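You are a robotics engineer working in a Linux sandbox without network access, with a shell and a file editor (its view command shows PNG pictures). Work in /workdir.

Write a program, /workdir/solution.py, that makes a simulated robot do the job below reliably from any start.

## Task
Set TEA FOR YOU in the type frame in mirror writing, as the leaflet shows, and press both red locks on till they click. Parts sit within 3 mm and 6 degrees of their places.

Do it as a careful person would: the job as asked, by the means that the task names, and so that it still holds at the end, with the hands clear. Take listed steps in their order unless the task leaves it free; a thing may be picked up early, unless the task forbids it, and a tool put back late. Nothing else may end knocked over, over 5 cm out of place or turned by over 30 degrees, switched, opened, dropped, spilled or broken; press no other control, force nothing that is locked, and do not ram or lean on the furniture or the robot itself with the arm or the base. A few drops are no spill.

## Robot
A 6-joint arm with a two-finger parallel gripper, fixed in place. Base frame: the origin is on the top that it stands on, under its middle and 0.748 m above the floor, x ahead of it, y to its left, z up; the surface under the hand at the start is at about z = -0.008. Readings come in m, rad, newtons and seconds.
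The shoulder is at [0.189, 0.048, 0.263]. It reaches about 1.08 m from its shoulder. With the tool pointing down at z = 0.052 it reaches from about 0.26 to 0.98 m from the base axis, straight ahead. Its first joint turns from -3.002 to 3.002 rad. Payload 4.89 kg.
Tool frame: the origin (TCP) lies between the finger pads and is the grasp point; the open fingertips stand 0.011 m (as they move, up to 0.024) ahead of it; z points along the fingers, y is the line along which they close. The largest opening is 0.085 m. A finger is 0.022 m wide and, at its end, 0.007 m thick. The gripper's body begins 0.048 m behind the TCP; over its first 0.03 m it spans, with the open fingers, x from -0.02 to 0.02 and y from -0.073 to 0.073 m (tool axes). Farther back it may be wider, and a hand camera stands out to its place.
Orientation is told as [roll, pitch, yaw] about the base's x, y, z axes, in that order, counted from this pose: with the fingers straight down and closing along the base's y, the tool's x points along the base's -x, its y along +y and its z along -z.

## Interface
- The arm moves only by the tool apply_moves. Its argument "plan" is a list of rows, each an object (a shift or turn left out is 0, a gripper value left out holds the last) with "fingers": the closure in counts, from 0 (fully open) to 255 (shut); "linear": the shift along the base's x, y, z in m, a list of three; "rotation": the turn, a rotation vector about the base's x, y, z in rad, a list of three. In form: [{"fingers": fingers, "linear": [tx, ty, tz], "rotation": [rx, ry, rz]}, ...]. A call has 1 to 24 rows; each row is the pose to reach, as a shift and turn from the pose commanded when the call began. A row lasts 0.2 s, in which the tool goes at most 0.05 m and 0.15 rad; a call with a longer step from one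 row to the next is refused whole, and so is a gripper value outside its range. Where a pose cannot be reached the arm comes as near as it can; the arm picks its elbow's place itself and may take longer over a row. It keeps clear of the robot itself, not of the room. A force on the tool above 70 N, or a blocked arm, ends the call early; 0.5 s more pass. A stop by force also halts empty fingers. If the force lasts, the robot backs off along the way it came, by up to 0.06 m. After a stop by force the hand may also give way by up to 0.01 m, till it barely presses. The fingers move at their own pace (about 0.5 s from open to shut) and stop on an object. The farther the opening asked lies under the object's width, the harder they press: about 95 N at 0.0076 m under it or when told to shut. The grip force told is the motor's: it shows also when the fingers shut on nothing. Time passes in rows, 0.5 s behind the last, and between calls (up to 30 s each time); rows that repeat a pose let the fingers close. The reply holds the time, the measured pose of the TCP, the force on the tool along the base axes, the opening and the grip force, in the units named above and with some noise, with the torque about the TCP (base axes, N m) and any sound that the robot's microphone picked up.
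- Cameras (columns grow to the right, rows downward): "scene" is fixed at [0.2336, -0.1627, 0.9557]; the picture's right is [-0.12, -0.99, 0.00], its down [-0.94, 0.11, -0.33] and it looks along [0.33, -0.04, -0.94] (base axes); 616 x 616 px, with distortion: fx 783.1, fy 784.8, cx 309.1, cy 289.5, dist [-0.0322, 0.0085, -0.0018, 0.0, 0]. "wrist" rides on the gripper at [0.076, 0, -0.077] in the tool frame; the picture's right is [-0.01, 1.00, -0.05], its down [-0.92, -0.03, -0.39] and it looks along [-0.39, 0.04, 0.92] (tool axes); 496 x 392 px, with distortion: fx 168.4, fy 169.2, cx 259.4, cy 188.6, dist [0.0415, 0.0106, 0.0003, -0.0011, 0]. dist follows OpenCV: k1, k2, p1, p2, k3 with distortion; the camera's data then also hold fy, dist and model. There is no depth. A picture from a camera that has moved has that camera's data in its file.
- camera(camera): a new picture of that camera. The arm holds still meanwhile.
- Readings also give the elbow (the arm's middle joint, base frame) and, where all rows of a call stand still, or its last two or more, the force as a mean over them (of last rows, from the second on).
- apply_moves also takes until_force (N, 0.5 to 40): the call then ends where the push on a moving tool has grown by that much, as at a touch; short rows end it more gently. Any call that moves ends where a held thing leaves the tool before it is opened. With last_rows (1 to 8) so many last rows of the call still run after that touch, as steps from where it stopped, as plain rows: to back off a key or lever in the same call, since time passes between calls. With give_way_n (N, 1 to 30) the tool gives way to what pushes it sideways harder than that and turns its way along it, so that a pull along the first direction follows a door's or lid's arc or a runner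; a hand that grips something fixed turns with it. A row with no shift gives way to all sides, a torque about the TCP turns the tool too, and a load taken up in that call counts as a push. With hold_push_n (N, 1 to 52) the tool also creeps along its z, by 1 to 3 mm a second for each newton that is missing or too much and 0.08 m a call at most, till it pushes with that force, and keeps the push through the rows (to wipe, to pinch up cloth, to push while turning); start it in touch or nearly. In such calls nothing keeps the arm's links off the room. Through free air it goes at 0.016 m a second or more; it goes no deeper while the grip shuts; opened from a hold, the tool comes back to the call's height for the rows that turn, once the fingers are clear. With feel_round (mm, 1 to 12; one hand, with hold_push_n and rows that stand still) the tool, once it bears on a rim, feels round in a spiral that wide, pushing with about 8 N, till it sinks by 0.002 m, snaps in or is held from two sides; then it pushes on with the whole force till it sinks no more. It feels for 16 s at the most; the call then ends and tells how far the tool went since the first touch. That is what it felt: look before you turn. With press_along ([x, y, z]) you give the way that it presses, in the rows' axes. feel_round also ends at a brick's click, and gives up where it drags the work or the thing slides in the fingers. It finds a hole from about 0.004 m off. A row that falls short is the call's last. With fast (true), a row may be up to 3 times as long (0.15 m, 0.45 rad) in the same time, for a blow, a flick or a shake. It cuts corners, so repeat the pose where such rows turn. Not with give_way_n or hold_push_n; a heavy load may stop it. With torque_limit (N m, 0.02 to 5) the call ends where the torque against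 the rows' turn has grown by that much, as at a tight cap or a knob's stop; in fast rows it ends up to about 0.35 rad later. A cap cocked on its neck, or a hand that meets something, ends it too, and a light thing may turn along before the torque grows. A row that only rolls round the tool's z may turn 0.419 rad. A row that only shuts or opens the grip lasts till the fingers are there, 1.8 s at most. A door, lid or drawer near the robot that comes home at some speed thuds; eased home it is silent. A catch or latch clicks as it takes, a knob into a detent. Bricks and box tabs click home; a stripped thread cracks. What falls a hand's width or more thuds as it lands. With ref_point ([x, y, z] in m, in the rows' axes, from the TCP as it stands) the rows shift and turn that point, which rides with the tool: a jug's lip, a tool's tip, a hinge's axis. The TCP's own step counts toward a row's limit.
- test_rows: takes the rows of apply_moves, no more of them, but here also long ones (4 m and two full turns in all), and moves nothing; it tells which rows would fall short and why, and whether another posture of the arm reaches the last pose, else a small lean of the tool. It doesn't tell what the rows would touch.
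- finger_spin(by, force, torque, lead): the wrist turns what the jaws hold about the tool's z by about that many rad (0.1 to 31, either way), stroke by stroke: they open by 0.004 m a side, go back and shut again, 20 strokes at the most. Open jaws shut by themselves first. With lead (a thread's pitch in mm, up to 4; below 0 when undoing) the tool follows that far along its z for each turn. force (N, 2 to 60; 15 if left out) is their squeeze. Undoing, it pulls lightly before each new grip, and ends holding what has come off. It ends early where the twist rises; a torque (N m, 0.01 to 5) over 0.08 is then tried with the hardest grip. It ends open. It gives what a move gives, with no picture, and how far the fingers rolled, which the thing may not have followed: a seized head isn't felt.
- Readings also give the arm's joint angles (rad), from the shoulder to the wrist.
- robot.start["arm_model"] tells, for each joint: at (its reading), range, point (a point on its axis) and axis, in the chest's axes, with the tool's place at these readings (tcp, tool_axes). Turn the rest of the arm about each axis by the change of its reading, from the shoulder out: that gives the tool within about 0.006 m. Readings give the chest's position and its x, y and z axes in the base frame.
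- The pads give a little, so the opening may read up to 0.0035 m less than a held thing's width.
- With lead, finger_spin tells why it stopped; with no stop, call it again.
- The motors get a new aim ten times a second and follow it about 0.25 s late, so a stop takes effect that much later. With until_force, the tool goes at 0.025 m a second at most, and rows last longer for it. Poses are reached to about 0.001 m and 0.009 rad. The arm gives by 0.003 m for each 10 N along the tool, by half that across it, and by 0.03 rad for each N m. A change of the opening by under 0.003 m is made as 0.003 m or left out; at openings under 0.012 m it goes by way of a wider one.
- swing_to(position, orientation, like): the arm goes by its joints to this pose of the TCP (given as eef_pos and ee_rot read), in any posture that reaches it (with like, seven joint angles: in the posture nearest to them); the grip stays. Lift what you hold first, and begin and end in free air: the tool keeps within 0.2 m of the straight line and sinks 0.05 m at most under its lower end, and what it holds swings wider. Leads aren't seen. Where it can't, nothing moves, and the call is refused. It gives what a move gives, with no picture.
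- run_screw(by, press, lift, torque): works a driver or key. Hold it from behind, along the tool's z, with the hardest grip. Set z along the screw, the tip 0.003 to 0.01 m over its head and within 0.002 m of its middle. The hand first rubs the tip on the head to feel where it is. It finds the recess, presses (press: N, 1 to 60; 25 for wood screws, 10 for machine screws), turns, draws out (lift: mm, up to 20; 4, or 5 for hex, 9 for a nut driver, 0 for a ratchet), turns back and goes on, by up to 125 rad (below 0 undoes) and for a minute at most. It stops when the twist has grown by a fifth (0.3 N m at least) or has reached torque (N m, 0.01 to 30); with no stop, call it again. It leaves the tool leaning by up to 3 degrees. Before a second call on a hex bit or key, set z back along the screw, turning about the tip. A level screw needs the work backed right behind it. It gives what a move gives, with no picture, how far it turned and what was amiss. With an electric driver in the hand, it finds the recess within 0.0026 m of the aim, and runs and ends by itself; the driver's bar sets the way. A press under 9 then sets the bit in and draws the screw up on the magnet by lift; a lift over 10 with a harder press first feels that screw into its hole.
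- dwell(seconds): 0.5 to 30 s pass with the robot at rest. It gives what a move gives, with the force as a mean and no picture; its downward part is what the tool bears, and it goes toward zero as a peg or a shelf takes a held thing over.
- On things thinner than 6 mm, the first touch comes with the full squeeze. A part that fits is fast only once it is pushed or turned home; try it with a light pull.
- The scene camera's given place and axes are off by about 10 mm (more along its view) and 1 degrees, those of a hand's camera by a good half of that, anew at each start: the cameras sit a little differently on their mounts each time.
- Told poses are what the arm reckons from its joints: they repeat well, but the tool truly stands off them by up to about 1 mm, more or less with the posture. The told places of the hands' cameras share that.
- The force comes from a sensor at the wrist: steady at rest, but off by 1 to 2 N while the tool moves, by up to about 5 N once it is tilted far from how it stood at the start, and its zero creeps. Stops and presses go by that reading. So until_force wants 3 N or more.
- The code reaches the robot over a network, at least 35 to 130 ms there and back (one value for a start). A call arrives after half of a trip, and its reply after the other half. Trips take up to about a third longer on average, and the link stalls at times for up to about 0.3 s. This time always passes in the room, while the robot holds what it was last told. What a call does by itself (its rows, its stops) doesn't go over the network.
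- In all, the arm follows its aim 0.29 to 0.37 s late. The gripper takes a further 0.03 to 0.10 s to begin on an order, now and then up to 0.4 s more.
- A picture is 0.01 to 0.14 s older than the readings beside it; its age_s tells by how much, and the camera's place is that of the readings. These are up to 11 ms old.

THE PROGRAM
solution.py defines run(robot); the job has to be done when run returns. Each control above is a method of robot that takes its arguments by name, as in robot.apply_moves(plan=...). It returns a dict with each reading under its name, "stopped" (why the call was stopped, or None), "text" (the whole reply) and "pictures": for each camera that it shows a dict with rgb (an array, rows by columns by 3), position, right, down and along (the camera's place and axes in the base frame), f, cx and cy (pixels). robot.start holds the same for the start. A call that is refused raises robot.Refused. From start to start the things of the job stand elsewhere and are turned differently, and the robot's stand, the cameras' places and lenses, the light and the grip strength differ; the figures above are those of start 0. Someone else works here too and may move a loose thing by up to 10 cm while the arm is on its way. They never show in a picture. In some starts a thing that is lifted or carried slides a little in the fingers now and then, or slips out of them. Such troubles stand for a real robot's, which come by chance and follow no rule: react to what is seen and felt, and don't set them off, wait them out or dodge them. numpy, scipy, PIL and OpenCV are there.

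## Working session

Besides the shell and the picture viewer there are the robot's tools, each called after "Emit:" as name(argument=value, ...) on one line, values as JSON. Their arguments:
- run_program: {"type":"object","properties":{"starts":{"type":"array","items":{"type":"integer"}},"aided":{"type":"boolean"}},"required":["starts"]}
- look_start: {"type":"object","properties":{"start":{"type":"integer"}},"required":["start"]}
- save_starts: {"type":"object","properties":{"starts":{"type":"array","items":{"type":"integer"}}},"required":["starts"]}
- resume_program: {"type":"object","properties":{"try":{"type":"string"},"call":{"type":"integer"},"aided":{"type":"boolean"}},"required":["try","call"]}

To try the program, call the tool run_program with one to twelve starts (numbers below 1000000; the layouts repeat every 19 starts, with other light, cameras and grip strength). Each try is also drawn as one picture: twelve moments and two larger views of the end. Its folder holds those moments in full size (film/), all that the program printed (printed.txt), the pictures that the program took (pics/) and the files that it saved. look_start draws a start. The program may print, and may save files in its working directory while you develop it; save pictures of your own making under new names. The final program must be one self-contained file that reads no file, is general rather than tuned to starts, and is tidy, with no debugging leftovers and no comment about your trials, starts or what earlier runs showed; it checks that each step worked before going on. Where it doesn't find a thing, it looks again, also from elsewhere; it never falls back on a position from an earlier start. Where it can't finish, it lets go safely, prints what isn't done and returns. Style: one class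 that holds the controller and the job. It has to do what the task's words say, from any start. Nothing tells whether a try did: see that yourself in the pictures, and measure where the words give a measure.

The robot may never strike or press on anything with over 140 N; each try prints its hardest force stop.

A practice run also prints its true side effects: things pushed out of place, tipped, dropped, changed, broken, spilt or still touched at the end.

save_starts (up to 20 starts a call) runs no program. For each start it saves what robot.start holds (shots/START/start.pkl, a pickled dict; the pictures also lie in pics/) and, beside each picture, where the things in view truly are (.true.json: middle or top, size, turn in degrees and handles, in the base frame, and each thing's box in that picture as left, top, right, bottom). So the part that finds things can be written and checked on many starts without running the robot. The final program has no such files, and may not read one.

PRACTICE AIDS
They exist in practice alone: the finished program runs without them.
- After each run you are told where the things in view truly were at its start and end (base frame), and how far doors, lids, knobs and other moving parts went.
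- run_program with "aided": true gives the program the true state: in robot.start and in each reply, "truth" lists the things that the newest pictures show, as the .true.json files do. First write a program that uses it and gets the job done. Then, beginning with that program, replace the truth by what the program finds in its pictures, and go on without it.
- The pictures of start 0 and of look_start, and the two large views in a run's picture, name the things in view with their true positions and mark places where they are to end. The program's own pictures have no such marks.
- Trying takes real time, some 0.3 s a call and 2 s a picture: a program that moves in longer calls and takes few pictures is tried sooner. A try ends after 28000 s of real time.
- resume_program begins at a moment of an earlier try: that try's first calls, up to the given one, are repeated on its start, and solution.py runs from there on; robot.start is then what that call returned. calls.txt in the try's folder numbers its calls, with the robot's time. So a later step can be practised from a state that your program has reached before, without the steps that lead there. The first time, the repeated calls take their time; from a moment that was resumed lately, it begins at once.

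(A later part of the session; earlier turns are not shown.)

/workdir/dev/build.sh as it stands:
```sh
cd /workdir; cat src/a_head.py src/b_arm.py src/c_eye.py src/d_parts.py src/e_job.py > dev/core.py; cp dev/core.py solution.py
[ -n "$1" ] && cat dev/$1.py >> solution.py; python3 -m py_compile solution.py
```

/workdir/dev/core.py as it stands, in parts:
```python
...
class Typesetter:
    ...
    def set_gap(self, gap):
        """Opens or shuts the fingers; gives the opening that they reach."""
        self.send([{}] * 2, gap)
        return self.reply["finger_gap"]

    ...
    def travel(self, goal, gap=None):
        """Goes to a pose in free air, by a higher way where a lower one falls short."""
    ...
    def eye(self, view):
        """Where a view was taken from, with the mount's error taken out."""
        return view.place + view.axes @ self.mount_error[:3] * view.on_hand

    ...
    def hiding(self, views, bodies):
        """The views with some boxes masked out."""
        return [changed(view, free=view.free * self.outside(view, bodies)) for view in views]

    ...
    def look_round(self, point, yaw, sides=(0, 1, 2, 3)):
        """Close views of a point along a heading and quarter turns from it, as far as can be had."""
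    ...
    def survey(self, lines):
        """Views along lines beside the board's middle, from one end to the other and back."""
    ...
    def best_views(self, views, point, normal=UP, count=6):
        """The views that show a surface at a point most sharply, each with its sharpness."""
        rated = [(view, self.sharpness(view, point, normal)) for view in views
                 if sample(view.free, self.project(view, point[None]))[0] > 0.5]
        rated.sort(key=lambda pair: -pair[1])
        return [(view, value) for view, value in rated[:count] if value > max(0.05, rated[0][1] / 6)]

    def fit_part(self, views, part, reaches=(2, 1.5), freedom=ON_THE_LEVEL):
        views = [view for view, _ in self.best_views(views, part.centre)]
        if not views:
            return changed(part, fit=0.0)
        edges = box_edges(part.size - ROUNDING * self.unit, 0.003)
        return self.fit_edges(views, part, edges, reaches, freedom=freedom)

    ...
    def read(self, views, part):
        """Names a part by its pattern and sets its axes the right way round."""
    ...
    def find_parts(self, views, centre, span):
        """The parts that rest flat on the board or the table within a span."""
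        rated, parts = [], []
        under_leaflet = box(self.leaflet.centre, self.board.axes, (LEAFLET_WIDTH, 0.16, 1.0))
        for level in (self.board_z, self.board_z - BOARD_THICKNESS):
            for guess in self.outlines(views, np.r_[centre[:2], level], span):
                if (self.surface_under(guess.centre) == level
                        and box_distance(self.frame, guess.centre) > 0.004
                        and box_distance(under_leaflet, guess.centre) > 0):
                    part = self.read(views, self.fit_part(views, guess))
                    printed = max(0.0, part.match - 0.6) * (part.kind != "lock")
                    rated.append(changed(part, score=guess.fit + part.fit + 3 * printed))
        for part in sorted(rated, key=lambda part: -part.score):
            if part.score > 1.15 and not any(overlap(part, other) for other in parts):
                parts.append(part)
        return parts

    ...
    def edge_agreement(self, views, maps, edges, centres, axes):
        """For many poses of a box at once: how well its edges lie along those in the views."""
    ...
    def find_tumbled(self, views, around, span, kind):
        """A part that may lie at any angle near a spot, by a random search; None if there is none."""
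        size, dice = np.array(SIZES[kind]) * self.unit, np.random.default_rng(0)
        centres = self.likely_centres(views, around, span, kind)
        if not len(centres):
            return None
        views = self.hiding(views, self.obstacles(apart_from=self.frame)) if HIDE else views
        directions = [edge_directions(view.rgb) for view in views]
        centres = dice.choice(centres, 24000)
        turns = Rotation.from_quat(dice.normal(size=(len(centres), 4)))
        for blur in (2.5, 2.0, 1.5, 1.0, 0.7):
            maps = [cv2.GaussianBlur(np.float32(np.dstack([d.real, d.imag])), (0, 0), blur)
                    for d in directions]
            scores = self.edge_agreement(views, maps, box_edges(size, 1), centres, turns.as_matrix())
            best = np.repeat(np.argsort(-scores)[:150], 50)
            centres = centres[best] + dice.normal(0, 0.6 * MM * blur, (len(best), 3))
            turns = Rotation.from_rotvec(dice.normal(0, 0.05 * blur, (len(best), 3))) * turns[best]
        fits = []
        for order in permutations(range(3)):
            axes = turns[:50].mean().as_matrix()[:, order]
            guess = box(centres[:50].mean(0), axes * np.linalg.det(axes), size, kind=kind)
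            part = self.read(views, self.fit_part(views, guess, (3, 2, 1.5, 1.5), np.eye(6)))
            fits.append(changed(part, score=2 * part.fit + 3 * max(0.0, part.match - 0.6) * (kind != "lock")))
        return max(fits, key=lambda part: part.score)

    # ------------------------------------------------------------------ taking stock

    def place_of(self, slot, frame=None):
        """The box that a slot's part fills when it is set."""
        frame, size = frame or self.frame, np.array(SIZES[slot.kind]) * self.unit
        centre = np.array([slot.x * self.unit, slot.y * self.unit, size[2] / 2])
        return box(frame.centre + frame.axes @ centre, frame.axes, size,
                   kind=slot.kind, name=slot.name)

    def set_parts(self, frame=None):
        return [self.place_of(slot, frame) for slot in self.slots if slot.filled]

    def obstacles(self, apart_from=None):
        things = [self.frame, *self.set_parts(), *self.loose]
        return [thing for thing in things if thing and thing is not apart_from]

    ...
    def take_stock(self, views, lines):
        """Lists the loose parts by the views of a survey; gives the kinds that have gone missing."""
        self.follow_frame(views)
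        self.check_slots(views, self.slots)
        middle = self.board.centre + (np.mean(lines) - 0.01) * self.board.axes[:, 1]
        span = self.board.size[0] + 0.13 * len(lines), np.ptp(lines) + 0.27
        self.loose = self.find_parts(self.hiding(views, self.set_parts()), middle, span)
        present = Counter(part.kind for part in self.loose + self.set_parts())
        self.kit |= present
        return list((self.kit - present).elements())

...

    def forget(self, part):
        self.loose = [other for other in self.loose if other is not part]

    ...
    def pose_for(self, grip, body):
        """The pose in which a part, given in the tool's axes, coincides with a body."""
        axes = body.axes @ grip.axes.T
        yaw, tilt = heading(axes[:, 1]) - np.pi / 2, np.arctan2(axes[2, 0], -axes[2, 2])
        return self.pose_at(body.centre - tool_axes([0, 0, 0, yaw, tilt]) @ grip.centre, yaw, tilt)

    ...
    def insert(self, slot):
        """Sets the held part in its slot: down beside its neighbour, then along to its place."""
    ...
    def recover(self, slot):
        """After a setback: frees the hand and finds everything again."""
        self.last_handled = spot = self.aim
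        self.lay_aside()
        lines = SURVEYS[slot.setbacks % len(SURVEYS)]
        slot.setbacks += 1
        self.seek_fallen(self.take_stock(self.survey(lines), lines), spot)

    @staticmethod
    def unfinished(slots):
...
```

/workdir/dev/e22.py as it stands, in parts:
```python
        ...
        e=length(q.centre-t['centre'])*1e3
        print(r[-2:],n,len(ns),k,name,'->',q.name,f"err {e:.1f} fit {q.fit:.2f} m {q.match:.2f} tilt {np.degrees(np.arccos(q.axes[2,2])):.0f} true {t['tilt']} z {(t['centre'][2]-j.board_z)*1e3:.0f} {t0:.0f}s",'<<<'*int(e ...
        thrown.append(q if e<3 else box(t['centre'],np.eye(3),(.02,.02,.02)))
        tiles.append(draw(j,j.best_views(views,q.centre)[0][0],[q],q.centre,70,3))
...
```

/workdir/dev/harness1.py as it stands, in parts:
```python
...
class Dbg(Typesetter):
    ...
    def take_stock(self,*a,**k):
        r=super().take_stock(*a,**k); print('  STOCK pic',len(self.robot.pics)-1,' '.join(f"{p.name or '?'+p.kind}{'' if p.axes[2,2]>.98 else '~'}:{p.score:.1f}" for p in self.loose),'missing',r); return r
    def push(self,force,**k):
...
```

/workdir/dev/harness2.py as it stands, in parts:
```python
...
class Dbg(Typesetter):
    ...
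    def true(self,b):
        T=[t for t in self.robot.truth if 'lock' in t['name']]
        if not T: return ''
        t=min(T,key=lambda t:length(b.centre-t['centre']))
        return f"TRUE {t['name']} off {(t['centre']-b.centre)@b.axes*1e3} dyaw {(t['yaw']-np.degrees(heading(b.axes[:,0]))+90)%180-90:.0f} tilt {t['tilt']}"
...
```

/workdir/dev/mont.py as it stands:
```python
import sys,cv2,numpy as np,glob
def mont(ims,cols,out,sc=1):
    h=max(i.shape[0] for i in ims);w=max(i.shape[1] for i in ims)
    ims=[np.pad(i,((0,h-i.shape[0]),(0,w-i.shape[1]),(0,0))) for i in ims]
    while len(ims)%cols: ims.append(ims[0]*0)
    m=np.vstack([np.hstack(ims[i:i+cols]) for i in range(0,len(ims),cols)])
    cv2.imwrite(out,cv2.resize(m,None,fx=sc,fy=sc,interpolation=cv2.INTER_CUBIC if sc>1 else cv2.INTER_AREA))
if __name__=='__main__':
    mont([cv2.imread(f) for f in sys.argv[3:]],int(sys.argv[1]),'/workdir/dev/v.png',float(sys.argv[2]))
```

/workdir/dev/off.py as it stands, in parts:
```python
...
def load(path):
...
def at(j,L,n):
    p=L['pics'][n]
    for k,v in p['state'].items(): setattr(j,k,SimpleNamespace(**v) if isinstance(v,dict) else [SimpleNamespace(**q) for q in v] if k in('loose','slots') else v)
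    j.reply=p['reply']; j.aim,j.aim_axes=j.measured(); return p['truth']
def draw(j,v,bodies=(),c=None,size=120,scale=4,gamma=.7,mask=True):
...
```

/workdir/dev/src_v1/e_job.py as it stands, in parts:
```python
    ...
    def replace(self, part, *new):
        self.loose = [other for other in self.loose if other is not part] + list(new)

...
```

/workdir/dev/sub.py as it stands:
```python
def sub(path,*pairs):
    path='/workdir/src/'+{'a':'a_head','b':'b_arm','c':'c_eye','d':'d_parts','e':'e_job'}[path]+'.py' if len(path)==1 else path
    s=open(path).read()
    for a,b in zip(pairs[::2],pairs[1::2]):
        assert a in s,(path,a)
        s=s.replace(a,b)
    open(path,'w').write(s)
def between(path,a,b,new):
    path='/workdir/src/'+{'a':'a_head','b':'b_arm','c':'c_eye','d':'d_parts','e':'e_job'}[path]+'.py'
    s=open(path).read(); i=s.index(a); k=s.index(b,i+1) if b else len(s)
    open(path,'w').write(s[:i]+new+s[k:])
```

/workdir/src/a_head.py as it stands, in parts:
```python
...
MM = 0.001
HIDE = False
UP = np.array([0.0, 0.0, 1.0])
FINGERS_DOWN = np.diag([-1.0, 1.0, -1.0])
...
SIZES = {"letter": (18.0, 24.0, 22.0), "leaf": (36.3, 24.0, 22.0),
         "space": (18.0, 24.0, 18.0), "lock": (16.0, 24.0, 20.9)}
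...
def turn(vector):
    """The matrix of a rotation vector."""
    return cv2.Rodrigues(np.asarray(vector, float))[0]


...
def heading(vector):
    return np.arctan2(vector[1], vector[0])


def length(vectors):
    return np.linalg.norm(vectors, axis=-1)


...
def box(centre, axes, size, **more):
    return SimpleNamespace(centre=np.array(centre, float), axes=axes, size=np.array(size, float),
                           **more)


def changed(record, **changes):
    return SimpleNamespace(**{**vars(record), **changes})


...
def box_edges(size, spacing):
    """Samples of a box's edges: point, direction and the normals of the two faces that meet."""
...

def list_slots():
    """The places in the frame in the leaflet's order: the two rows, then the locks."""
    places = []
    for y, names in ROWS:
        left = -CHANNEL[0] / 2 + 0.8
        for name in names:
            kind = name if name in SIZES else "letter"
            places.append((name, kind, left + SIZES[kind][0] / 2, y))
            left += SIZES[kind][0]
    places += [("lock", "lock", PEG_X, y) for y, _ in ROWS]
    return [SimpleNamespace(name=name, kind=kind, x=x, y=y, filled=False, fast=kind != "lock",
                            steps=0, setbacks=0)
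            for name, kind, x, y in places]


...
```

```bash
cd /workdir && grep STOCK runs/017*/trace.txt | cut -c1-220; grep -B3 "THROWN 1" runs/017_start8/trace.txt | cut -c1-200; cat > dev/e23.py <<'E'
from off import *
tiles=[]
for r,ns in(('runs/017_start1',[36,37,38,39,40]),('runs/017_start33',[41,42,43,44,45]),('runs/017_start28',[35,36,37,38])):
    j,V,T,L=load(r)
    for n in ns:
        t=[t for t in L['pics'][n]['truth'] if 'space' in t['name']]
        if t: tiles.append(draw(j,V[n],[],t[0]['centre'],50,4,gamma=.5))
j,V,T,L=load('runs/017_start8'); at(j,L,17)
for p in j.loose:
    if p.kind=='space': print(p.centre,p.score,p.fit); tiles+=[draw(j,v,[p],p.centre,50,4) for v,_ in j.best_views(V[:17],p.centre,count=3)]
mont(tiles,7,'pics/a.png')
E
python3 dev/e23.py; python3 - <<'E'
import json,glob
from collections import Counter
C=Counter()
for f in glob.glob('/workdir/shots/*/pics/000_scene.true.json'):
    for t in json.load(open(f))['things']:
        if 'lock' in t['name'] and t['tilt']: C[t['name'],t['tilt']]+=1
        if 'space' in t['name']: C[str(t['size'])]+=1
print(C)
E
```

```text
runs/017_start1/trace.txt:  STOCK pic 17 P:2.9 leaf:2.9 Y:2.8 U:2.8 F:2.7 O:2.7 leaf:2.7 R:2.6 L:2.6 E:2.6 A:2.5 T:2.3 lock~:1.8 O:1.8 space:1.7 lock~:1.7 missing []
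runs/017_start28/trace.txt:  STOCK pic 17 leaf:2.9 leaf:2.8 O:2.7 R:2.7 F:2.7 Y:2.6 E:2.6 O:2.6 T:2.5 P:2.5 L:2.4 A:2.2 U:2.2 lock~:1.8 lock~:1.8 space:1.7 missing []
runs/017_start33/trace.txt:  STOCK pic 17 T:2.6 leaf:2.5 U:2.5 leaf:2.5 Y:2.4 P:2.4 L:2.4 F:2.3 E:2.3 O:2.3 R:2.1 O:2.1 A:2.0 lock~:1.8 lock~:1.7 space:1.6 missing []
runs/017_start8/trace.txt:  STOCK pic 17 leaf:2.9 Y:2.9 T:2.9 O:2.8 P:2.8 A:2.8 U:2.8 F:2.8 O:2.8 R:2.7 leaf:2.7 E:2.6 L:2.4 lock~:1.8 lock~:1.8 space:1.8 missing []
THROWN 0 lock lock 34 [np.float64(0.202), np.float64(-0.415), np.float64(0.017)] TRUE red lock off [30.8 15.   4.1] dyaw -10 tilt 90
     confirm pic 35 -> fit 1.00 moved [-0.3 -0.4  0. ] TRUE space block off [ 0.  -0.2  0.1] dyaw -1 tilt 0
   travel -> False [  51.3 -562.    84.1  -43.4  -16.7]
THROWN 1 space space 39 [np.float64(0.051), np.float64(-0.562), np.float64(0.009)] TRUE letter o block off [64.7 38.  11.9] dyaw -82 tilt 0
Counter({('red lock', 90): 76, '[0.017, 0.023, 0.017]': 29, '[0.018, 0.023, 0.018]': 6, '[0.017, 0.022, 0.017]': 2, ('letter r block', 90): 2, ('letter a block', 90): 2, ('letter o block', 90): 2, ('letter u block', 90): 1})
```

View /workdir/pics/a.png

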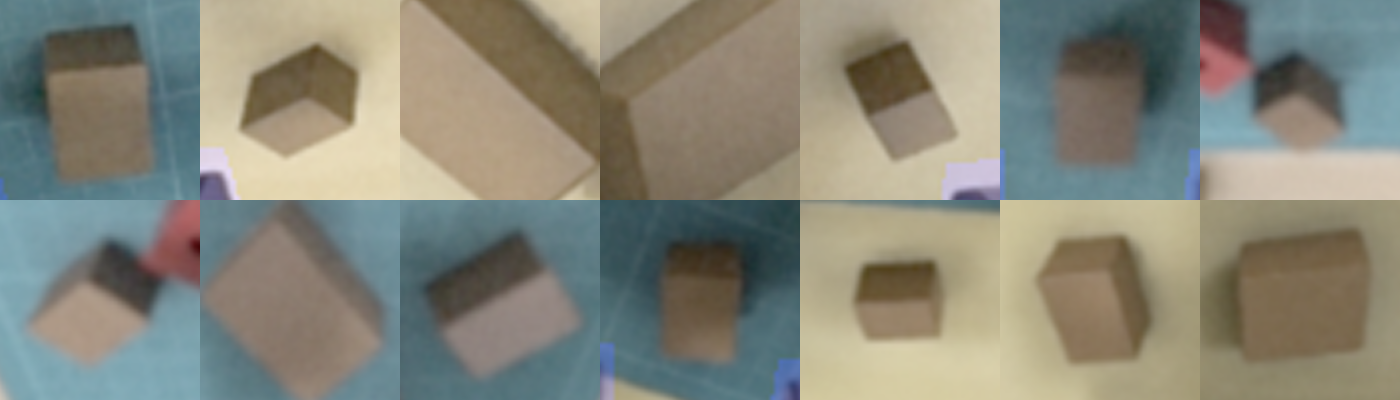

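```bash
cd /workdir && cat > /tmp/ed.py <<'E'
import sys; sys.path.insert(0,'dev')
from sub import *
sub('a','HIDE = False\n','')
sub('d','''        views = self.hiding(views, self.obstacles(apart_from=self.frame)) if HIDE else views
''','','''            part = self.read(views, self.fit_part(views, guess, (3, 2, 1.5, 1.5), np.eye(6)))
            fits.append(changed(part, score=2 * part.fit + 3 * max(0.0, part.match - 0.6) * (kind != "lock")))
''','''            part = self.read(views, self.fit_part(views, guess, (3, 2, 1.5, 1.5), np.eye(6)))
            agreement = self.edge_agreement(views, maps, box_edges(size, 0.003), part.centre[None],
                                            part.axes[None])[0]
            fits.append(changed(rated(part, agreement), agreement=agreement))
''','''                    printed = max(0.0, part.match - 0.6) * (part.kind != "lock")
                    rated.append(changed(part, score=guess.fit + part.fit + 3 * printed))
        for part in sorted(rated, ''','''                    candidates.append(rated(part, guess.fit))
        for part in sorted(candidates, ''','rated, parts = [], []','candidates, parts = [], []')
sub('a','''def list_slots():''','''def rated(part, outline):
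    """A part with a score made up of its outline's strength, its edges' fit and its print."""
    printed = max(0.0, part.match - 0.6) * (part.kind != "lock")
    return changed(part, score=outline + part.fit + 3 * printed)


def list_slots():''')
E
python3 /tmp/ed.py; sh dev/build.sh harness1; python3 - <<'E'
s=open('/workdir/dev/e22.py').read()
a=s.index("        print(r[-2:],n,len(ns)"); b=s.index("        thrown.append")
s=s[:a]+"        out.append((1 if e<3 else 0,q.fit,q.agreement,q.score))\n"+s[b:]
a=s.index("        tiles.append")
s=s[:a]+'''        j.loose+=[box(t['centre'],turn(UP*np.radians(t['yaw'])),np.array(t['size'])) for t in T if all(length(q.centre-t['centre'])>.005 for q in j.obstacles()[1:]+thrown[-1:])]
        for kk in SIZES:
            if kk!=k:
                q=j.find_tumbled(views,around,.14,kk)
                if q: out.append((2,q.fit,q.agreement,q.score)); print(*(r[-2:],n,k,'as',kk,out[-1])*int(q.score>1.2),end='\\n'*int(q.score>1.2))
        j.loose.append(thrown[-1])
        for kk in SIZES:
            q=j.find_tumbled(views,around,.14,kk)
            if q: out.append((0,q.fit,q.agreement,q.score)); print(*(r[-2:],n,kk,out[-1],q.centre)*int(q.score>1.1),end='\\n'*int(q.score>1.1))
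out=np.array(out); np.set_printoptions(precision=2)
for l in(1,0,2): print(l,(out[:,0]==l).sum(),*np.percentile(out[out[:,0]==l,1:],[0,5,50,95,100],axis=0).T)
'''
open('/workdir/dev/e24.py','w').write(s.replace('tiles=[]','out=[]'))
E
export OMP_NUM_THREADS=1; python3 dev/e24.py 0 > /tmp/o0 2>&1 & python3 dev/e24.py 1 > /tmp/o1 2>&1; wait; cat /tmp/o0 /tmp/o1 | sed -E 's/np.float64//g; s/([0-9]\.[0-9]{2})[0-9]+/\1/g'
```

```text
t1 40 space as letter (2, (0.78), (0.60), (1.38))
t1 60 letter as space (2, (0.66), (0.54), (1.21))
t1 70 letter as space (2, (0.73), (0.59), (1.32))
t1 75 letter as space (2, (0.85), (0.44), (1.29))
33 45 space as letter (2, (0.68), (0.59), (1.27))
33 45 space as leaf (2, (0.49), (0.35), (1.37))
33 45 leaf (0, (0.49), (0.35), (1.39)) [ 0.33  -0.37  0.04]
33 55 leaf (0, (0.40), (0.23), (1.29)) [ 0.34 -0.38  0.03]
33 65 letter as space (2, (0.69), (0.54), (1.23))
33 70 letter as space (2, (0.70), (0.51), (1.22))
1 18 [0.66 0.72 0.83 0.92 0.94] [0.48 0.48 0.67 0.78 0.78] [1.24 1.36 1.85 2.37 2.47]
0 72 [0.22 0.31 0.47 0.6  0.66] [0.15 0.19 0.27 0.37 0.39] [0.46 0.53 0.76 0.98 1.39]
2 54 [0.27 0.38 0.55 0.74 0.85] [0.17 0.22 0.31 0.56 0.6 ] [0.52 0.59 0.82 1.31 1.38]
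28 39 space as letter (2, (0.78), (0.62), (1.40))
28 54 letter as leaf (2, (0.49), (0.31), (1.44))
28 54 letter as space (2, (0.74), (0.56), (1.31))
28 64 letter as leaf (2, (0.72), (0.54), (1.26))
28 64 letter as space (2, (0.68), (0.52), (1.21))
t8 39 space as letter (2, (0.76), (0.44), (1.21))
t8 39 space as leaf (2, (0.78), (0.51), (1.30))
t8 39 letter (0, (0.76), (0.44), (1.21)) [ 0.13 -0.37  0.02]
t8 39 leaf (0, (0.78), (0.51), (1.30)) [ 0.13 -0.37   0.02]
t8 39 space (0, (0.77), (0.38), (1.16)) [ 0.13 -0.38  0.02]
t8 39 lock (0, (0.76), (0.38), (1.14)) [ 0.13 -0.37  0.02]
t8 64 letter as space (2, (0.73), (0.51), (1.25))
t8 74 letter as space (2, (0.82), (0.70), (1.52))
t8 79 letter as space (2, (0.76), (0.56), (1.32))
1 15 [0.85 0.85 0.91 0.94 0.95] [0.55 0.56 0.68 0.76 0.77] [1.47 1.5  1.66 2.57 2.6 ]
0 70 [0.33 0.38 0.5  0.76 0.79] [0.17 0.19 0.28 0.39 0.6 ] [0.56 0.59 0.79 1.16 1.36]
2 51 [0.37 0.45 0.57 0.77 0.82] [0.2  0.22 0.33 0.57 0.71] [0.61 0.71 0.91 1.37 1.53]
```

```bash
cd /workdir && cat > /tmp/ed.py <<'E'
import sys; sys.path.insert(0,'dev')
from sub import *
between('d','        fits = []\n        for order',None,'''        fits, alike = [], [other for other in SIZES if (other == "lock") == (kind == "lock")]
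        for other, order in product(alike, permutations(range(3))):
            axes = turns[:50].mean().as_matrix()[:, order]
            guess = box(centres[:50].mean(0), axes * np.linalg.det(axes),
                        np.array(SIZES[other]) * self.unit, kind=other)
            part = self.fit_part(views, guess, (3, 2, 1.5, 1.5), np.eye(6))
            agreement = self.edge_agreement(views, maps, box_edges(part.size, 0.003),
                                            part.centre[None], part.axes[None])[0]
            if agreement > 0.44 and part.fit > 0.6:
                fits.append(rated(self.read(views, part), agreement))
        return max(fits, key=lambda part: part.score, default=None)

''')
between('e','        present = Counter','    def forget','''        self.kit |= self.present()

    def present(self):
        return Counter(part.kind for part in self.loose + self.set_parts())

    def seek_fallen(self, spot):
        """Looks for parts that have gone missing: round a spot, then on the frame."""
        along = self.frame.axes[:, 0]
        for point in (spot, self.frame.centre - 0.05 * along, self.frame.centre + 0.05 * along):
            missing, point = self.kit - self.present(), np.r_[point[:2], self.board_z + 0.02]
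            views = self.look_round(point, heading(along)) if missing else []
            for kind in missing.elements():
                part = self.find_tumbled(views, point, 0.14, kind)
                self.loose += [part] if part else []

''')
sub('e','by the views of a survey; gives the kinds that have gone missing."""','by the views of a survey."""',
'''        self.seek_fallen(self.take_stock(self.survey(lines), lines), spot)
''','''        self.take_stock(self.survey(lines), lines)
        self.seek_fallen(spot)
''')
sub('dev/harness1.py',"'missing',r)","'missing',dict(self.kit-self.present()))")
E
python3 /tmp/ed.py; sh dev/build.sh; sed -i '/core.HIDE/d' dev/e22.py; export OMP_NUM_THREADS=1; python3 dev/e22.py 0 > /tmp/o0 2>&1 & python3 dev/e22.py 1 > /tmp/o1 2>&1; wait; cat /tmp/o0 /tmp/o1 | awk '{print $4,$5,$7,$9,$NF}' | xargs -n 25
cat dev/harness1.py > dev/harness3.py; cat >> dev/harness3.py <<'E'
class Job(Dbg):
    def insert(self,slot):
        if not hasattr(self,'rng'):
            self.rng=np.random.default_rng(int(self.robot.start['pictures']['wrist']['cx']*100)); self.todo=[self.slots[i] for i in self.rng.choice(14,4,replace=False)]
        if any(s is slot for s in self.todo):
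            self.todo=[s for s in self.todo if s is not slot]
            pose=self.pose_for(self.held,self.place_of(slot)); pose[2]=self.board_z+.075; pose[:2]+=self.rng.normal(0,.018,2); pose[3]+=self.rng.normal(0,.3)
            self.travel(pose); self.set_gap(.04); self.held=None; print('   !! THROWN'); self.robot.events.append('throw '+slot.name); return False
        return super().insert(slot)
E
sh dev/build.sh harness3
```

```text
lock lock lock 0.7 1s space space space 0.5 1s leaf leaf None 0.9 1s lock lock lock 0.5 1s letter Y Y 1.1 1s
letter O O 1.5 1s letter T T 0.5 2s letter U U 1.0 1s letter P None 1.2 1s lock lock lock 0.4 1s
lock lock lock 0.6 1s space space space 0.7 1s leaf leaf leaf 1.3 1s letter Y Y 0.8 1s letter P None 0.9 1s
letter T T 0.6 1s letter F O 1.1 1s letter O O 0.4 1s lock lock lock 0.8 1s space space space 0.7 1s
lock lock lock 0.3 1s leaf Nonexargs: unmatched single quote; by default quotes are special to xargs unless you use the -0 option
```

Emit:
run_program(starts=[3,4,7,10,11,17], aided=true)

```text
start 3: the program ran to its end; ended at 1313 s after 1078 calls; force stops 0; side effects: none; picture: runs/018_start3/film.png
truly, at the start (base frame, m): leaf block middle [0.223, 0.696, 0.019], turned 120.0 degrees; letter a block middle [0.4, 0.441, 0.007], turned 5.0 degrees; letter e block middle [0.001, 0.293, 0.019], turned 49.0 degrees; letter t block middle [0.031, 0.558, 0.019], turned 161.0 degrees; leaf block middle [0.066, 0.418, 0.019], turned 146.0 degrees; letter u block middle [0.161, 0.593, 0.019], turned -137.0 degrees; letter o block middle [0.234, 0.286, 0.007], turned 2.0 degrees; letter y block middle [0.377, 0.729, 0.019], turned 140.0 degrees; space block middle [0.303, 0.569, 0.016], turned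 125.0 degrees; letter r block middle [0.514, 0.596, 0.007], turned 22.0 degrees; letter o block middle [0.298, 0.463, 0.019], turned 88.0 degrees; letter f block middle [-0.01, 0.485, 0.019], turned 35.0 degrees; red lock middle [0.095, 0.366, 0.015], turned 15.0 degrees; red lock middle [0.158, 0.641, 0.015], turned -22.0 degrees; leaflet middle [0.018, 0.734, 0.129], turned 45.0 degrees; type frame middle [0.209, 0.507, 0.015], turned 44.0 degrees
truly, at the end (base frame, m): leaf block middle [0.22, 0.545, 0.027], turned -136.0 degrees; letter a block middle [0.177, 0.504, 0.026], turned 44.0 degrees; letter e block middle [0.189, 0.517, 0.026], turned 45.0 degrees; letter t block middle [0.201, 0.528, 0.026], turned 44.0 degrees; leaf block middle [0.158, 0.487, 0.027], turned -136.0 degrees; letter u block middle [0.181, 0.45, 0.026], turned 44.0 degrees; letter o block middle [0.241, 0.509, 0.027], turned 44.0 degrees; letter y block middle [0.205, 0.474, 0.026], turned 44.0 degrees; space block middle [0.217, 0.485, 0.024], turned 44.0 degrees; letter r block middle [0.229, 0.497, 0.026], turned 44.0 degrees; letter o block middle [0.193, 0.462, 0.026], turned 44.0 degrees; letter f block middle [0.254, 0.52, 0.027], turned 44.0 degrees; red lock middle [0.267, 0.533, 0.025], turned -136.0 degrees; red lock middle [0.238, 0.563, 0.025], turned -136.0 degrees; type frame middle [0.209, 0.507, 0.015], turned 44.0 degrees; teal project board middle [0.196, 0.52, 0.002], turned 44.0 degrees
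The type is set and both locks have clicked.
cpu 156 pics 174 tests 287 clicks 2 fails ['leaf', 'T', 'T', 'T', 'leaf', 'O'] ['throw leaf', 'throw T', 'drop', 'drop', 'throw leaf', 'throw O'] worst [1.7 1. ] bad [] (0)

start 4: the program ran to its end; ended at 1097 s after 917 calls; force stops 0; side effects: none; picture: runs/018_start4/film.png
truly, at the start (base frame, m): leaf block middle [0.651, -0.388, 0.021], turned 124.0 degrees; letter a block middle [0.363, -0.203, 0.021], turned 82.0 degrees; letter e block middle [0.384, -0.35, 0.021], turned -105.0 degrees; letter t block middle [0.615, -0.436, 0.021], turned 180.0 degrees; leaf block middle [0.38, -0.094, 0.021], turned -99.0 degrees; letter u block middle [0.44, -0.075, 0.021], turned -142.0 degrees; letter o block middle [0.362, -0.44, 0.01], turned 129.0 degrees; letter y block middle [0.618, -0.316, 0.021], turned -155.0 degrees; space block middle [0.535, -0.13, 0.019], turned -167.0 degrees; letter r block middle [0.426, -0.579, 0.01], turned 38.0 degrees; letter o block middle [0.377, -0.011, 0.021], turned 79.0 degrees; letter f block middle [0.515, -0.517, 0.021], turned -64.0 degrees; red lock middle [0.403, -0.177, 0.018], turned 128.0 degrees; red lock middle [0.486, -0.108, 0.018], turned -97.0 degrees; leaflet middle [0.682, -0.133, 0.131], turned -57.0 degrees
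truly, at the end (base frame, m): leaf block middle [0.476, -0.308, 0.029], turned 122.0 degrees; letter a block middle [0.443, -0.257, 0.029], turned -58.0 degrees; letter e block middle [0.453, -0.271, 0.029], turned -58.0 degrees; letter t block middle [0.462, -0.286, 0.029], turned -58.0 degrees; leaf block middle [0.429, -0.234, 0.029], turned -58.0 degrees; letter u block middle [0.388, -0.25, 0.029], turned -58.0 degrees; letter o block middle [0.396, -0.265, 0.029], turned -58.0 degrees; letter y block middle [0.406, -0.279, 0.029], turned -58.0 degrees; space block middle [0.415, -0.294, 0.026], turned 122.0 degrees; letter r block middle [0.425, -0.309, 0.029], turned -58.0 degrees; letter o block middle [0.434, -0.324, 0.029], turned -58.0 degrees; letter f block middle [0.444, -0.339, 0.029], turned -56.0 degrees; red lock middle [0.453, -0.354, 0.028], turned 122.0 degrees; red lock middle [0.49, -0.331, 0.028], turned 122.0 degrees; type frame middle [0.439, -0.29, 0.018], turned -58.0 degrees; teal project board middle [0.455, -0.279, 0.004], turned -57.0 degrees
The type is set and both locks have clicked.
cpu 107 pics 138 tests 245 clicks 2 fails ['leaf', 'T', 'U', 'O'] ['throw leaf', 'throw T', 'throw U', 'throw O'] worst [1.6 2. ] bad [] (0)

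start 7: the program ran to its end; ended at 1596 s after 1252 calls; force stops 0; side effects: none; picture: runs/018_start7/film.png
truly, at the start (base frame, m): leaf block middle [0.48, -0.597, 0.017], turned 38.0 degrees; letter a block middle [0.534, -0.387, 0.017], turned -80.0 degrees; letter e block middle [0.509, -0.5, 0.017], turned -97.0 degrees; letter t block middle [0.259, -0.266, 0.017], turned 21.0 degrees; leaf block middle [0.352, -0.162, 0.017], turned -177.0 degrees; letter u block middle [0.296, -0.566, 0.006], turned -37.0 degrees; letter o block middle [0.402, -0.148, 0.017], turned -92.0 degrees; letter y block middle [0.473, -0.351, 0.017], turned -154.0 degrees; space block middle [0.265, -0.342, 0.014], turned 29.0 degrees; letter r block middle [0.301, -0.482, 0.017], turned 130.0 degrees; letter o block middle [0.537, -0.72, 0.006], turned 25.0 degrees; letter f block middle [0.448, -0.184, 0.017], turned 112.0 degrees; red lock middle [0.51, -0.238, 0.013], turned 76.0 degrees; red lock middle [0.42, -0.222, 0.013], turned 164.0 degrees; letter p block middle [0.386, -0.616, 0.017], turned -67.0 degrees; type frame middle [0.414, -0.402, 0.013], turned -75.0 degrees
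truly, at the end (base frame, m): leaf block middle [0.442, -0.43, 0.024], turned 105.0 degrees; letter a block middle [0.427, -0.372, 0.024], turned -75.0 degrees; letter e block middle [0.431, -0.389, 0.024], turned -75.0 degrees; letter t block middle [0.435, -0.405, 0.024], turned -75.0 degrees; leaf block middle [0.42, -0.348, 0.024], turned 105.0 degrees; letter u block middle [0.376, -0.35, 0.024], turned -74.0 degrees; letter o block middle [0.398, -0.433, 0.024], turned 106.0 degrees; letter y block middle [0.386, -0.383, 0.024], turned -75.0 degrees; space block middle [0.39, -0.399, 0.022], turned -75.0 degrees; letter r block middle [0.395, -0.416, 0.024], turned -75.0 degrees; letter o block middle [0.381, -0.366, 0.024], turned -75.0 degrees; letter f block middle [0.403, -0.449, 0.024], turned -75.0 degrees; red lock middle [0.408, -0.465, 0.023], turned -74.0 degrees; red lock middle [0.449, -0.454, 0.023], turned 105.0 degrees; type frame middle [0.412, -0.402, 0.013], turned -75.0 degrees; teal project board middle [0.432, -0.397, 0.0], turned -75.0 degrees
The type is set and both locks have clicked.
cpu 167 pics 202 tests 309 clicks 2 fails ['O', 'Y', 'space', 'O', 'lock', 'lock'] ['throw O', 'throw Y', 'throw space', 'throw lock'] worst [1.2 1. ] bad [] (0)

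start 10: the program did not end by itself; ended at 81 s after 80 calls; force stops 0; side effects: none; picture: runs/018_start10/film.png
truly, at the start (base frame, m): leaf block middle [0.511, -0.367, 0.014], turned -65.0 degrees; letter a block middle [0.22, -0.383, 0.014], turned 167.0 degrees; letter e block middle [0.533, -0.418, 0.014], turned 133.0 degrees; letter t block middle [0.249, -0.343, 0.014], turned -81.0 degrees; leaf block middle [0.491, -0.448, 0.014], turned 156.0 degrees; letter u block middle [0.431, -0.203, 0.003], turned -163.0 degrees; letter o block middle [0.606, -0.234, 0.003], turned 19.0 degrees; letter y block middle [0.553, -0.523, 0.014], turned 132.0 degrees; space block middle [0.459, -0.284, 0.012], turned 61.0 degrees; letter r block middle [0.087, -0.282, 0.014], turned -107.0 degrees; letter o block middle [0.073, -0.351, 0.014], turned -93.0 degrees; letter f block middle [0.178, -0.375, 0.014], turned 103.0 degrees; red lock middle [0.6, -0.385, 0.011], turned -176.0 degrees; red lock middle [0.325, -0.491, 0.011], turned -95.0 degrees; leaflet middle [0.328, -0.649, 0.124], turned 171.0 degrees; type frame middle [0.377, -0.361, 0.011], turned 172.0 degrees
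truly, at the end (base frame, m): leaf block middle [0.511, -0.367, 0.014], turned -65.0 degrees; letter a block middle [0.22, -0.383, 0.014], turned 167.0 degrees; letter e block middle [0.533, -0.418, 0.014], turned 133.0 degrees; letter t block middle [0.249, -0.343, 0.014], turned -81.0 degrees; leaf block middle [0.491, -0.448, 0.014], turned 156.0 degrees; letter u block middle [0.431, -0.203, 0.003], turned -163.0 degrees; letter o block middle [0.606, -0.234, 0.003], turned 19.0 degrees; letter y block middle [0.553, -0.523, 0.014], turned 132.0 degrees; space block middle [0.459, -0.284, 0.012], turned 61.0 degrees; letter r block middle [0.087, -0.282, 0.014], turned -107.0 degrees; letter o block middle [0.073, -0.351, 0.014], turned -93.0 degrees; letter f block middle [0.178, -0.375, 0.014], turned 103.0 degrees; red lock middle [0.6, -0.385, 0.011], turned -176.0 degrees; red lock middle [0.325, -0.491, 0.011], turned -95.0 degrees; letter p block middle [0.193, -0.251, 0.014], turned -180.0 degrees; type frame middle [0.377, -0.361, 0.011], turned 172.0 degrees

start 11: the program ran to its end; ended at 1207 s after 927 calls; force stops 1, the hardest at 74 N; side effects: none; picture: runs/018_start11/film.png
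truly, at the start (base frame, m): leaf block middle [0.402, -0.65, 0.014], turned 93.0 degrees; letter a block middle [0.36, -0.695, 0.014], turned 166.0 degrees; letter e block middle [0.227, -0.656, 0.014], turned -16.0 degrees; letter t block middle [0.216, -0.399, 0.014], turned 53.0 degrees; leaf block middle [0.49, -0.27, 0.014], turned -84.0 degrees; letter u block middle [0.215, -0.762, 0.002], turned 116.0 degrees; letter o block middle [0.45, -0.644, 0.014], turned -43.0 degrees; letter y block middle [0.331, -0.733, 0.014], turned 142.0 degrees; space block middle [0.501, -0.512, 0.011], turned 35.0 degrees; letter r block middle [0.436, -0.215, 0.014], turned -2.0 degrees; letter o block middle [0.488, -0.375, 0.014], turned -155.0 degrees; letter f block middle [0.307, -0.251, 0.014], turned 39.0 degrees; red lock middle [0.324, -0.166, 0.01], turned 61.0 degrees; red lock middle [0.354, -0.628, 0.01], turned -34.0 degrees; leaflet middle [0.632, -0.422, 0.123], turned -85.0 degrees
truly, at the end (base frame, m): leaf block middle [0.367, -0.483, 0.022], turned 94.0 degrees; letter a block middle [0.362, -0.421, 0.022], turned -85.0 degrees; letter e block middle [0.363, -0.439, 0.022], turned -85.0 degrees; letter t block middle [0.365, -0.456, 0.022], turned -86.0 degrees; leaf block middle [0.36, -0.395, 0.022], turned -85.0 degrees; letter u block middle [0.315, -0.389, 0.022], turned -85.0 degrees; letter o block middle [0.322, -0.477, 0.022], turned -85.0 degrees; letter y block middle [0.318, -0.424, 0.022], turned -85.0 degrees; space block middle [0.32, -0.442, 0.019], turned -85.0 degrees; letter r block middle [0.321, -0.459, 0.022], turned -85.0 degrees; letter o block middle [0.317, -0.407, 0.022], turned 95.0 degrees; letter f block middle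 [0.324, -0.495, 0.022], turned -85.0 degrees; red lock middle [0.326, -0.513, 0.021], turned -86.0 degrees; red lock middle [0.369, -0.51, 0.021], turned -85.0 degrees; type frame middle [0.343, -0.449, 0.01], turned -85.0 degrees; teal project board middle [0.364, -0.446, -0.003], turned -85.0 degrees
The type is set and both locks have clicked.
cpu 124 pics 152 tests 229 clicks 2 fails ['leaf', 'A', 'leaf', 'space', 'R'] ['throw A', 'throw leaf', 'throw space', 'throw R'] worst [1.7 1. ] bad [('space', 'space block', array([-0.5, -0.4,  0.2]), 180)] (1)

start 17: the program ran to its end; ended at 1060 s after 938 calls; force stops 0; side effects: none; picture: runs/018_start17/film.png
truly, at the start (base frame, m): leaf block middle [0.328, -0.229, 0.018], turned -130.0 degrees; letter a block middle [0.464, -0.097, 0.018], turned 34.0 degrees; letter e block middle [0.228, -0.269, 0.018], turned -46.0 degrees; letter t block middle [0.811, -0.087, 0.007], turned -151.0 degrees; leaf block middle [0.604, -0.262, 0.018], turned -5.0 degrees; letter u block middle [0.613, -0.085, 0.018], turned 156.0 degrees; letter o block middle [0.594, -0.008, 0.007], turned 160.0 degrees; letter y block middle [0.501, -0.295, 0.018], turned -51.0 degrees; space block middle [0.555, -0.046, 0.016], turned 89.0 degrees; letter r block middle [0.399, -0.351, 0.018], turned -179.0 degrees; letter o block middle [0.587, -0.298, 0.018], turned 25.0 degrees; letter f block middle [0.396, -0.297, 0.018], turned -78.0 degrees; red lock middle [0.454, -0.335, 0.015], turned -10.0 degrees; red lock middle [0.651, -0.227, 0.015], turned 126.0 degrees; leaflet middle [0.567, -0.471, 0.128], turned -165.0 degrees; type frame middle [0.495, -0.185, 0.015], turned -166.0 degrees
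truly, at the end (base frame, m): leaf block middle [0.55, -0.193, 0.026], turned 14.0 degrees; letter a block middle [0.525, -0.2, 0.026], turned -166.0 degrees; letter e block middle [0.509, -0.204, 0.026], turned -166.0 degrees; letter t block middle [0.492, -0.208, 0.026], turned -166.0 degrees; leaf block middle [0.466, -0.215, 0.026], turned 14.0 degrees; letter u block middle [0.548, -0.149, 0.026], turned -166.0 degrees; letter o block middle [0.466, -0.171, 0.026], turned 14.0 degrees; letter y block middle [0.515, -0.158, 0.026], turned -166.0 degrees; space block middle [0.499, -0.162, 0.023], turned -166.0 degrees; letter r block middle [0.482, -0.166, 0.026], turned -166.0 degrees; letter o block middle [0.532, -0.154, 0.026], turned 14.0 degrees; letter f block middle [0.448, -0.175, 0.026], turned -165.0 degrees; red lock middle [0.442, -0.221, 0.025], turned 14.0 degrees; red lock middle [0.431, -0.179, 0.025], turned -165.0 degrees; type frame middle [0.495, -0.185, 0.015], turned -166.0 degrees; teal project board middle [0.5, -0.203, 0.001], turned -166.0 degrees
The type is set and both locks have clicked.
cpu 105 pics 147 tests 249 clicks 2 fails ['leaf', 'space', 'R', 'O'] ['throw leaf', 'throw space', 'throw R', 'throw O'] worst [1.5 1. ] bad [] (0)
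```

```bash
cd /workdir && ls runs/018_start10; cat runs/018_start10/printed.txt | tail; tail -4 runs/018_start10/calls.txt; dmesg 2>/dev/null | tail -5; cat /sys/fs/cgroup/memory.events /sys/fs/cgroup/memory.max /sys/fs/cgroup/memory.peak 2>/dev/null; grep -B12 -A12 "74 N" runs/018_start11/trace.txt | cut -c1-200
```

```text
calls.txt
film
film.png
pics
printed.txt
solution.py
77 76.3 s test_rows
78 79.9 s apply_moves
79 80.9 s apply_moves
80 81.0 s camera
   plan_move tests 5 ('pick', '[ 331.8 -151.5   29.5 -118.7  -40.1]', 'put', '[ 383.6 -275.6   28.8  -35.7   49.8]')
     confirm pic 144 -> fit 0.96 moved [0.5 0.2 0. ] TRUE red lock off [-0.1  0.2 -0.4] dyaw 1 tilt 90
== t1150.8 call 877 advance <lock>
   choose pic 144 -> [lock [ 367.7 -264.1   12.3] yaw-216 up[0.0, 0.0, 1.0] f0.87 m1.00 s1.76] 
     confirm pic 145 -> fit 0.98 moved [0.3 0.4 0. ] TRUE red lock off [ 0.2 -0.2  0.7] dyaw -1 tilt 0
     frame pic 146 1 fit 0.97 moved [-0.1  0. ] 0.1 true off [ 0.1 -0.6]
     inhand TRUE red lock off [ 0.4 -0.1  0.5] dyaw -0 tilt 0
     lower True [0.2 0.  1.3]
== t1179.2 call 900 advance <lock>
     frame pic 148 1 fit 0.95 moved [ 0.3 -0.2] 0.0 true off [-0.2 -0.4]
     push 18 {} [ 0.5  0.1 -0.4] [0.1, 3.3, 19.7]
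     push 30 {} [0.2 0.2 0. ] [-0.8, 5.4, 29.8]
      STOP 1191.4 {'hold_push_n': 41} stopped in row 4: the force on the tool passed its limit at 74 N (the readings are from after the stop); the c | heard snap F [-0.2, 0.8, 2.2] gap 0.0
     push 41 {} [-0.8  0.2 -0.9] [-0.2, 0.8, 2.2]
The type is set and both locks have clicked.
```

```bash
cd /workdir && cat > dev/fails.py <<'E'
import sys,re
for r in sys.argv[1:]:
    print('#####',r)
    try: blocks=open(r+'/trace.txt').read().split('== ')
    except FileNotFoundError: continue
    for i,b in enumerate(blocks):
        if 'THROWN' in b and b.count('!!')==1: print('  thrown',b.split('\n')[0],*[l[:170] for l in b.split('\n') if 'tumbled' in l],sep='\n'*('tumbled' in b) or ' '); continue
        if 'advance -> False' in b or 'Traceback' in b or 'heard thud' in b or '!!' in b:
            out=[];
            for l in b.split('\n'):
                if re.search(r'frame pic \d+ \d\d',l): continue
                if out and out[-1].startswith(l) and l: out[-1]+='+'
                elif l: out.append(l[:190])
            print('\n'.join(out))
E
python3 dev/fails.py runs/018_start{3,7,11}
```

```text
##### runs/018_start3
  thrown
t74.7 call 74 advance <leaf>
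   find_tumbled pic 32 -> [leaf [160.3 457.   33.5] yaw56 up[-0.0, 0.02, 1.0] f0.91 m0.93 s2.59] TRUE leaf block off [-0.1  0.2  0.5] dyaw 1 tilt 0
  thrown
t319.8 call 247 advance <T>
   find_tumbled pic 61 -> [letter [215.4 482.7  30.5] yaw43 up[-0.01, -0.52, -0.85] f0.98 m0.55 s1.55] TRUE letter t block off [-0.6  0.6  1.4] dyaw -0 tilt 149
t435.3 call 338 advance <T>
   inspect pic 64 -> [T [304.2 651.6  19.3] yaw-205 up[0.0, 1.0, 0.0] f0.94 m0.87 s2.30] TRUE letter t block off [ 0.7 -0.3  1.2] dyaw 0 tilt 90
   choose pic 64 -> [T [304.2 651.6  19.3] yaw-205 up[0.0, 1.0, 0.0] f0.94 m0.87 s2.30] 
   plan_move tests 10 ('pick', '[ 310.8  665.8   38.  -115.   -40.1]', 'put', '[321.3 658.2  34.1  19.2  49.8]')
     confirm pic 65 -> fit 0.86 moved [-0.3  0.1  0. ] TRUE letter t block off [ 0.5 -0.3  1.3] dyaw 0 tilt 90
      STOP 466.5 {} stopped in row 3: the held thing left the tool; the commanded pose is now the measured one | heard None F [1.3, 0.5, 0.6] gap 0.0081
   pick -> False
   advance -> False
      STOP 467.3 {} stopped in row 1: the held thing left the tool; the commanded pose is now the measured one | heard None F [1.1, 0.5, 0.9] gap 0.0081
  STOCK pic 82 leaf:2.8 F:2.7 O:2.7 P:2.7 Y:2.7 U:2.6 L:2.6 T~:2.4 O:2.4 R:2.4 lock~:1.8 lock~:1.7 space:1.7 missing {}
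t532.4 call 455 advance <T>
   choose pic 82 -> [T [337.7 718.   19.3] yaw-17 up[0.0, -1.0, -0.0] f0.89 m0.83 s2.44] 
   plan_move tests 4 ('pick', '[ 332.4  701.2   34.1 -107.5   49.8]', 'put', '[304.9 659.7  35.9  65.2 -40.1]')
     confirm pic 83 -> fit 0.52 moved [ 0.1 -0.2  0. ] TRUE letter y block off [-34.8   0.3 -21.3] dyaw -25 tilt 0
   pick -> False
   advance -> False
  STOCK pic 93 U:2.8 O:2.7 leaf:2.7 P:2.6 F:2.6 L:2.5 O:2.5 Y:2.5 R:2.5 T~:2.4 lock~:1.8 lock~:1.8 space:1.6 missing {}
  thrown
t681.6 call 554 advance <leaf>
   find_tumbled pic 112 -> [leaf [229.2 548.4  31.4] yaw-159 up[-0.15, 0.38, 0.91] f0.89 m0.92 s2.46] TRUE leaf block off [-0.2 -0.4  0.8] dyaw -0 tilt 25
  thrown t1000.3 call 817 advance <O>
##### runs/018_start7
  thrown t301.1 call 225 advance <O>
  thrown
t394.3 call 301 advance <Y>
   find_tumbled pic 65 -> [Y [ 393.1 -413.2   27.1] yaw-60 up[0.02, -0.89, 0.45] f0.88 m0.91 s2.41] TRUE letter y block off [-0.2 -0.8  0.4] dyaw -0 tilt 63
t530.9 call 411 advance <space>
   choose pic 69 -> [space [ 265.8 -341.5   14. ] yaw-151 up[0.0, 0.0, 1.0] f0.85 m0.00 s1.58] 
     confirm pic 70 -> fit 0.90 moved [ 0.4 -0.3  0. ] TRUE space block off [ 1.2 -0.4  0. ] dyaw 0 tilt 0
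   !! THROWN
   advance -> False
     !! sits False pic 80 O TRUE letter o block off [-0.1 -0.7  0.6] dyaw -0 tilt 0
     !! sits False pic 84 O TRUE letter o block off [-0.1 -0.7  0.6] dyaw -0 tilt 0
     !! sits False pic 84 Y TRUE letter y block off [ 0.7 -0.3  0.6] dyaw -0 tilt 0
     !! sits False pic 88 Y TRUE letter y block off [ 0.7 -0.3  0.6] dyaw -0 tilt 0
  STOCK pic 88 F:2.8 P:2.7 R:2.5 O~:2.3 L:2.2 lock~:1.8 lock~:1.8 missing {'letter': 2, 'space': 1}
   find_tumbled pic 92 -> [space [ 383.3 -374.3   43.3] yaw-259 up[-0.02, -0.01, 1.0] f0.85 m0.00 s1.36] TRUE space block off [-0.7  0.4  0.7] dyaw -0 tilt 0
   find_tumbled pic 92 -> None +
   find_tumbled pic 96 -> None +
   find_tumbled pic 100 -> None +
t779.9 call 599 advance <O>
   choose pic 104 -> [O [ 303.7 -378.5   15.8] yaw-231 up[0.0, 0.0, 1.0] f0.89 m0.80 s2.30] 
     confirm pic 105 -> fit 0.97 moved [-0.5  0.8  0. ] TRUE letter o block off [ 0.1 -0.3  1.2] dyaw 0 tilt 0
     frame pic 106 1 fit 0.94 moved [-0.3 -0. ] -0.4 true off [ 1.3 -0.2]
     inhand TRUE letter o block off [ 0.8 -1.   0.4] dyaw 0 tilt 0
   insert -> False
   advance -> False
  STOCK pic 124 P:2.6 O:2.6 F:2.6 L:2.5 R:2.5 lock~:1.8 lock~:1.8 space:1.7 missing {'letter': 2}
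   find_tumbled pic 128 -> [O [ 380.9 -366.    23.6] yaw-74 up[-0.08, -0.06, 0.99] f0.67 m0.91 s2.05] TRUE letter o block off [-0.   0.1  0.4] dyaw -0 tilt 0
   find_tumbled pic 128 -> [Y [ 386.6 -382.3   23. ] yaw-75 up[0.01, 0.02, 1.0] f0.79 m0.92 s2.22] TRUE letter y block off [ 0.6 -0.7  1. ] dyaw 0 tilt 0
t1187.0 call 924 advance <lock>
   choose pic 152 -> [lock [ 418.3 -224.4   15.3] yaw-28 up[-0.0, 0.0, 1.0] f0.91 m0.95 s1.82] 
     confirm pic 153 -> fit 0.97 moved [ 1.3 -0.6  0. ] TRUE red lock off [ 0.9 -0.7 -0.3] dyaw -1 tilt 0
     frame pic 154 1 fit 0.98 moved [-0.5  0.3] 0.0 true off [ 0.9 -1.1]
     inhand TRUE red lock off [ 1.4 -0.5  0.2] dyaw -0 tilt 0
      STOP 1215.3 {'hold_push_n': 8, 'feel_round': 2} stopped in row 6: it sank and bears again, or is held from two sides; the commanded pose is now the measured o | heard None F [0.8, -0.1
     push 8 {'feel_round': 2} [-0.3 -0.6 -6.3] [0.8, -0.1, 2.1]
     lower True [-0.  -0.6  1. ]
     !! sits False pic 155 lock TRUE red lock off [ 1.5 -1.3  1.2] dyaw -0 tilt 0
     !! sits False pic 159 lock TRUE red lock off [ 1.5 -1.3  1.2] dyaw -0 tilt 0
   insert -> False
   advance -> False
  STOCK pic 169 P:2.7 L:2.6 lock~:1.8 missing {'lock': 1}
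   find_tumbled pic 173 -> [lock [ 448.7 -454.1   24. ] yaw-255 up[0.01, -0.01, 1.0] f0.75 m0.55 s1.34] TRUE red lock off [-0.7  0.8  0. ] dyaw 0 tilt 0
  thrown t1431.5 call 1122 advance <lock>
##### runs/018_start11
t75.1 call 74 advance <leaf>
   choose pic 17 -> [leaf [ 490.5 -269.9   12.8] yaw-264 up[-0.0, -0.0, 1.0] f0.92 m0.93 s2.82] 
   plan_move tests 4 ('pick', '[ 490.5 -269.9   32.5    5.9    0. ]', 'put', '[ 389.4 -282.3   32.5  -35.9    0. ]')
     confirm pic 18 -> !! None TRUE letter r block off [60.2 48.6  1.2] dyaw 82 tilt 0
     confirm pic 21 -> !! None TRUE letter r block off [60.2 48.6  1.2] dyaw 82 tilt 0
   pick -> False
   advance -> False
  STOCK pic 31 leaf:2.7 leaf:2.7 O:2.7 R:2.6 F:2.6 P:2.6 T:2.5 A:2.5 O:2.5 Y:2.5 L:2.4 E:2.3 lock~:1.8 lock~:1.8 space:1.7 ?letter:1.2 missing {}
  thrown
t205.1 call 158 advance <A>
   find_tumbled pic 49 -> [A [ 348.8 -439.    28.6] yaw-96 up[0.0, -0.0, 1.0] f0.84 m0.86 s2.20] TRUE letter a block off [0.  0.2 0.4] dyaw 1 tilt 0
t345.1 call 269 advance <E>
   choose pic 53 -> [E [ 227.1 -655.    12.8] yaw-17 up[0.0, 0.0, 1.0] f0.76 m0.91 s2.29] 
     confirm pic 54 -> fit 0.83 moved [ 0.7 -0.8  0. ] TRUE letter e block off [-0.7 -0.4  1.2] dyaw -3 tilt 0
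     frame pic 55 1 fit 0.88 moved [ 0.7 -0. ] 0.1 true off [-0.1  0.3]
     inhand TRUE letter e block off [-1.1  0.1  0.8] dyaw 1 tilt 0
     lower True [-0.4 -0.2 -0.1]
     !! sits False pic 56 E TRUE letter e block off [-0.2 -0.9  1.4] dyaw 0 tilt 0
  thrown
t417.6 call 329 advance <leaf>
   find_tumbled pic 78 -> [leaf [ 369.3 -484.7   24.8] yaw-269 up[-0.0, 0.88, 0.48] f0.85 m0.93 s2.49] TRUE leaf block off [-0.3  0.7  1.2] dyaw 0 tilt 62
  thrown t688.5 call 541 advance <space>
  thrown
t785.7 call 617 advance <R>
   find_tumbled pic 122 -> [R [ 306.  -485.1   28.6] yaw-73 up[-0.02, -0.03, 1.0] f0.77 m0.84 s2.01] TRUE letter r block off [-0.1  0.   0.4] dyaw -2 tilt 0
```

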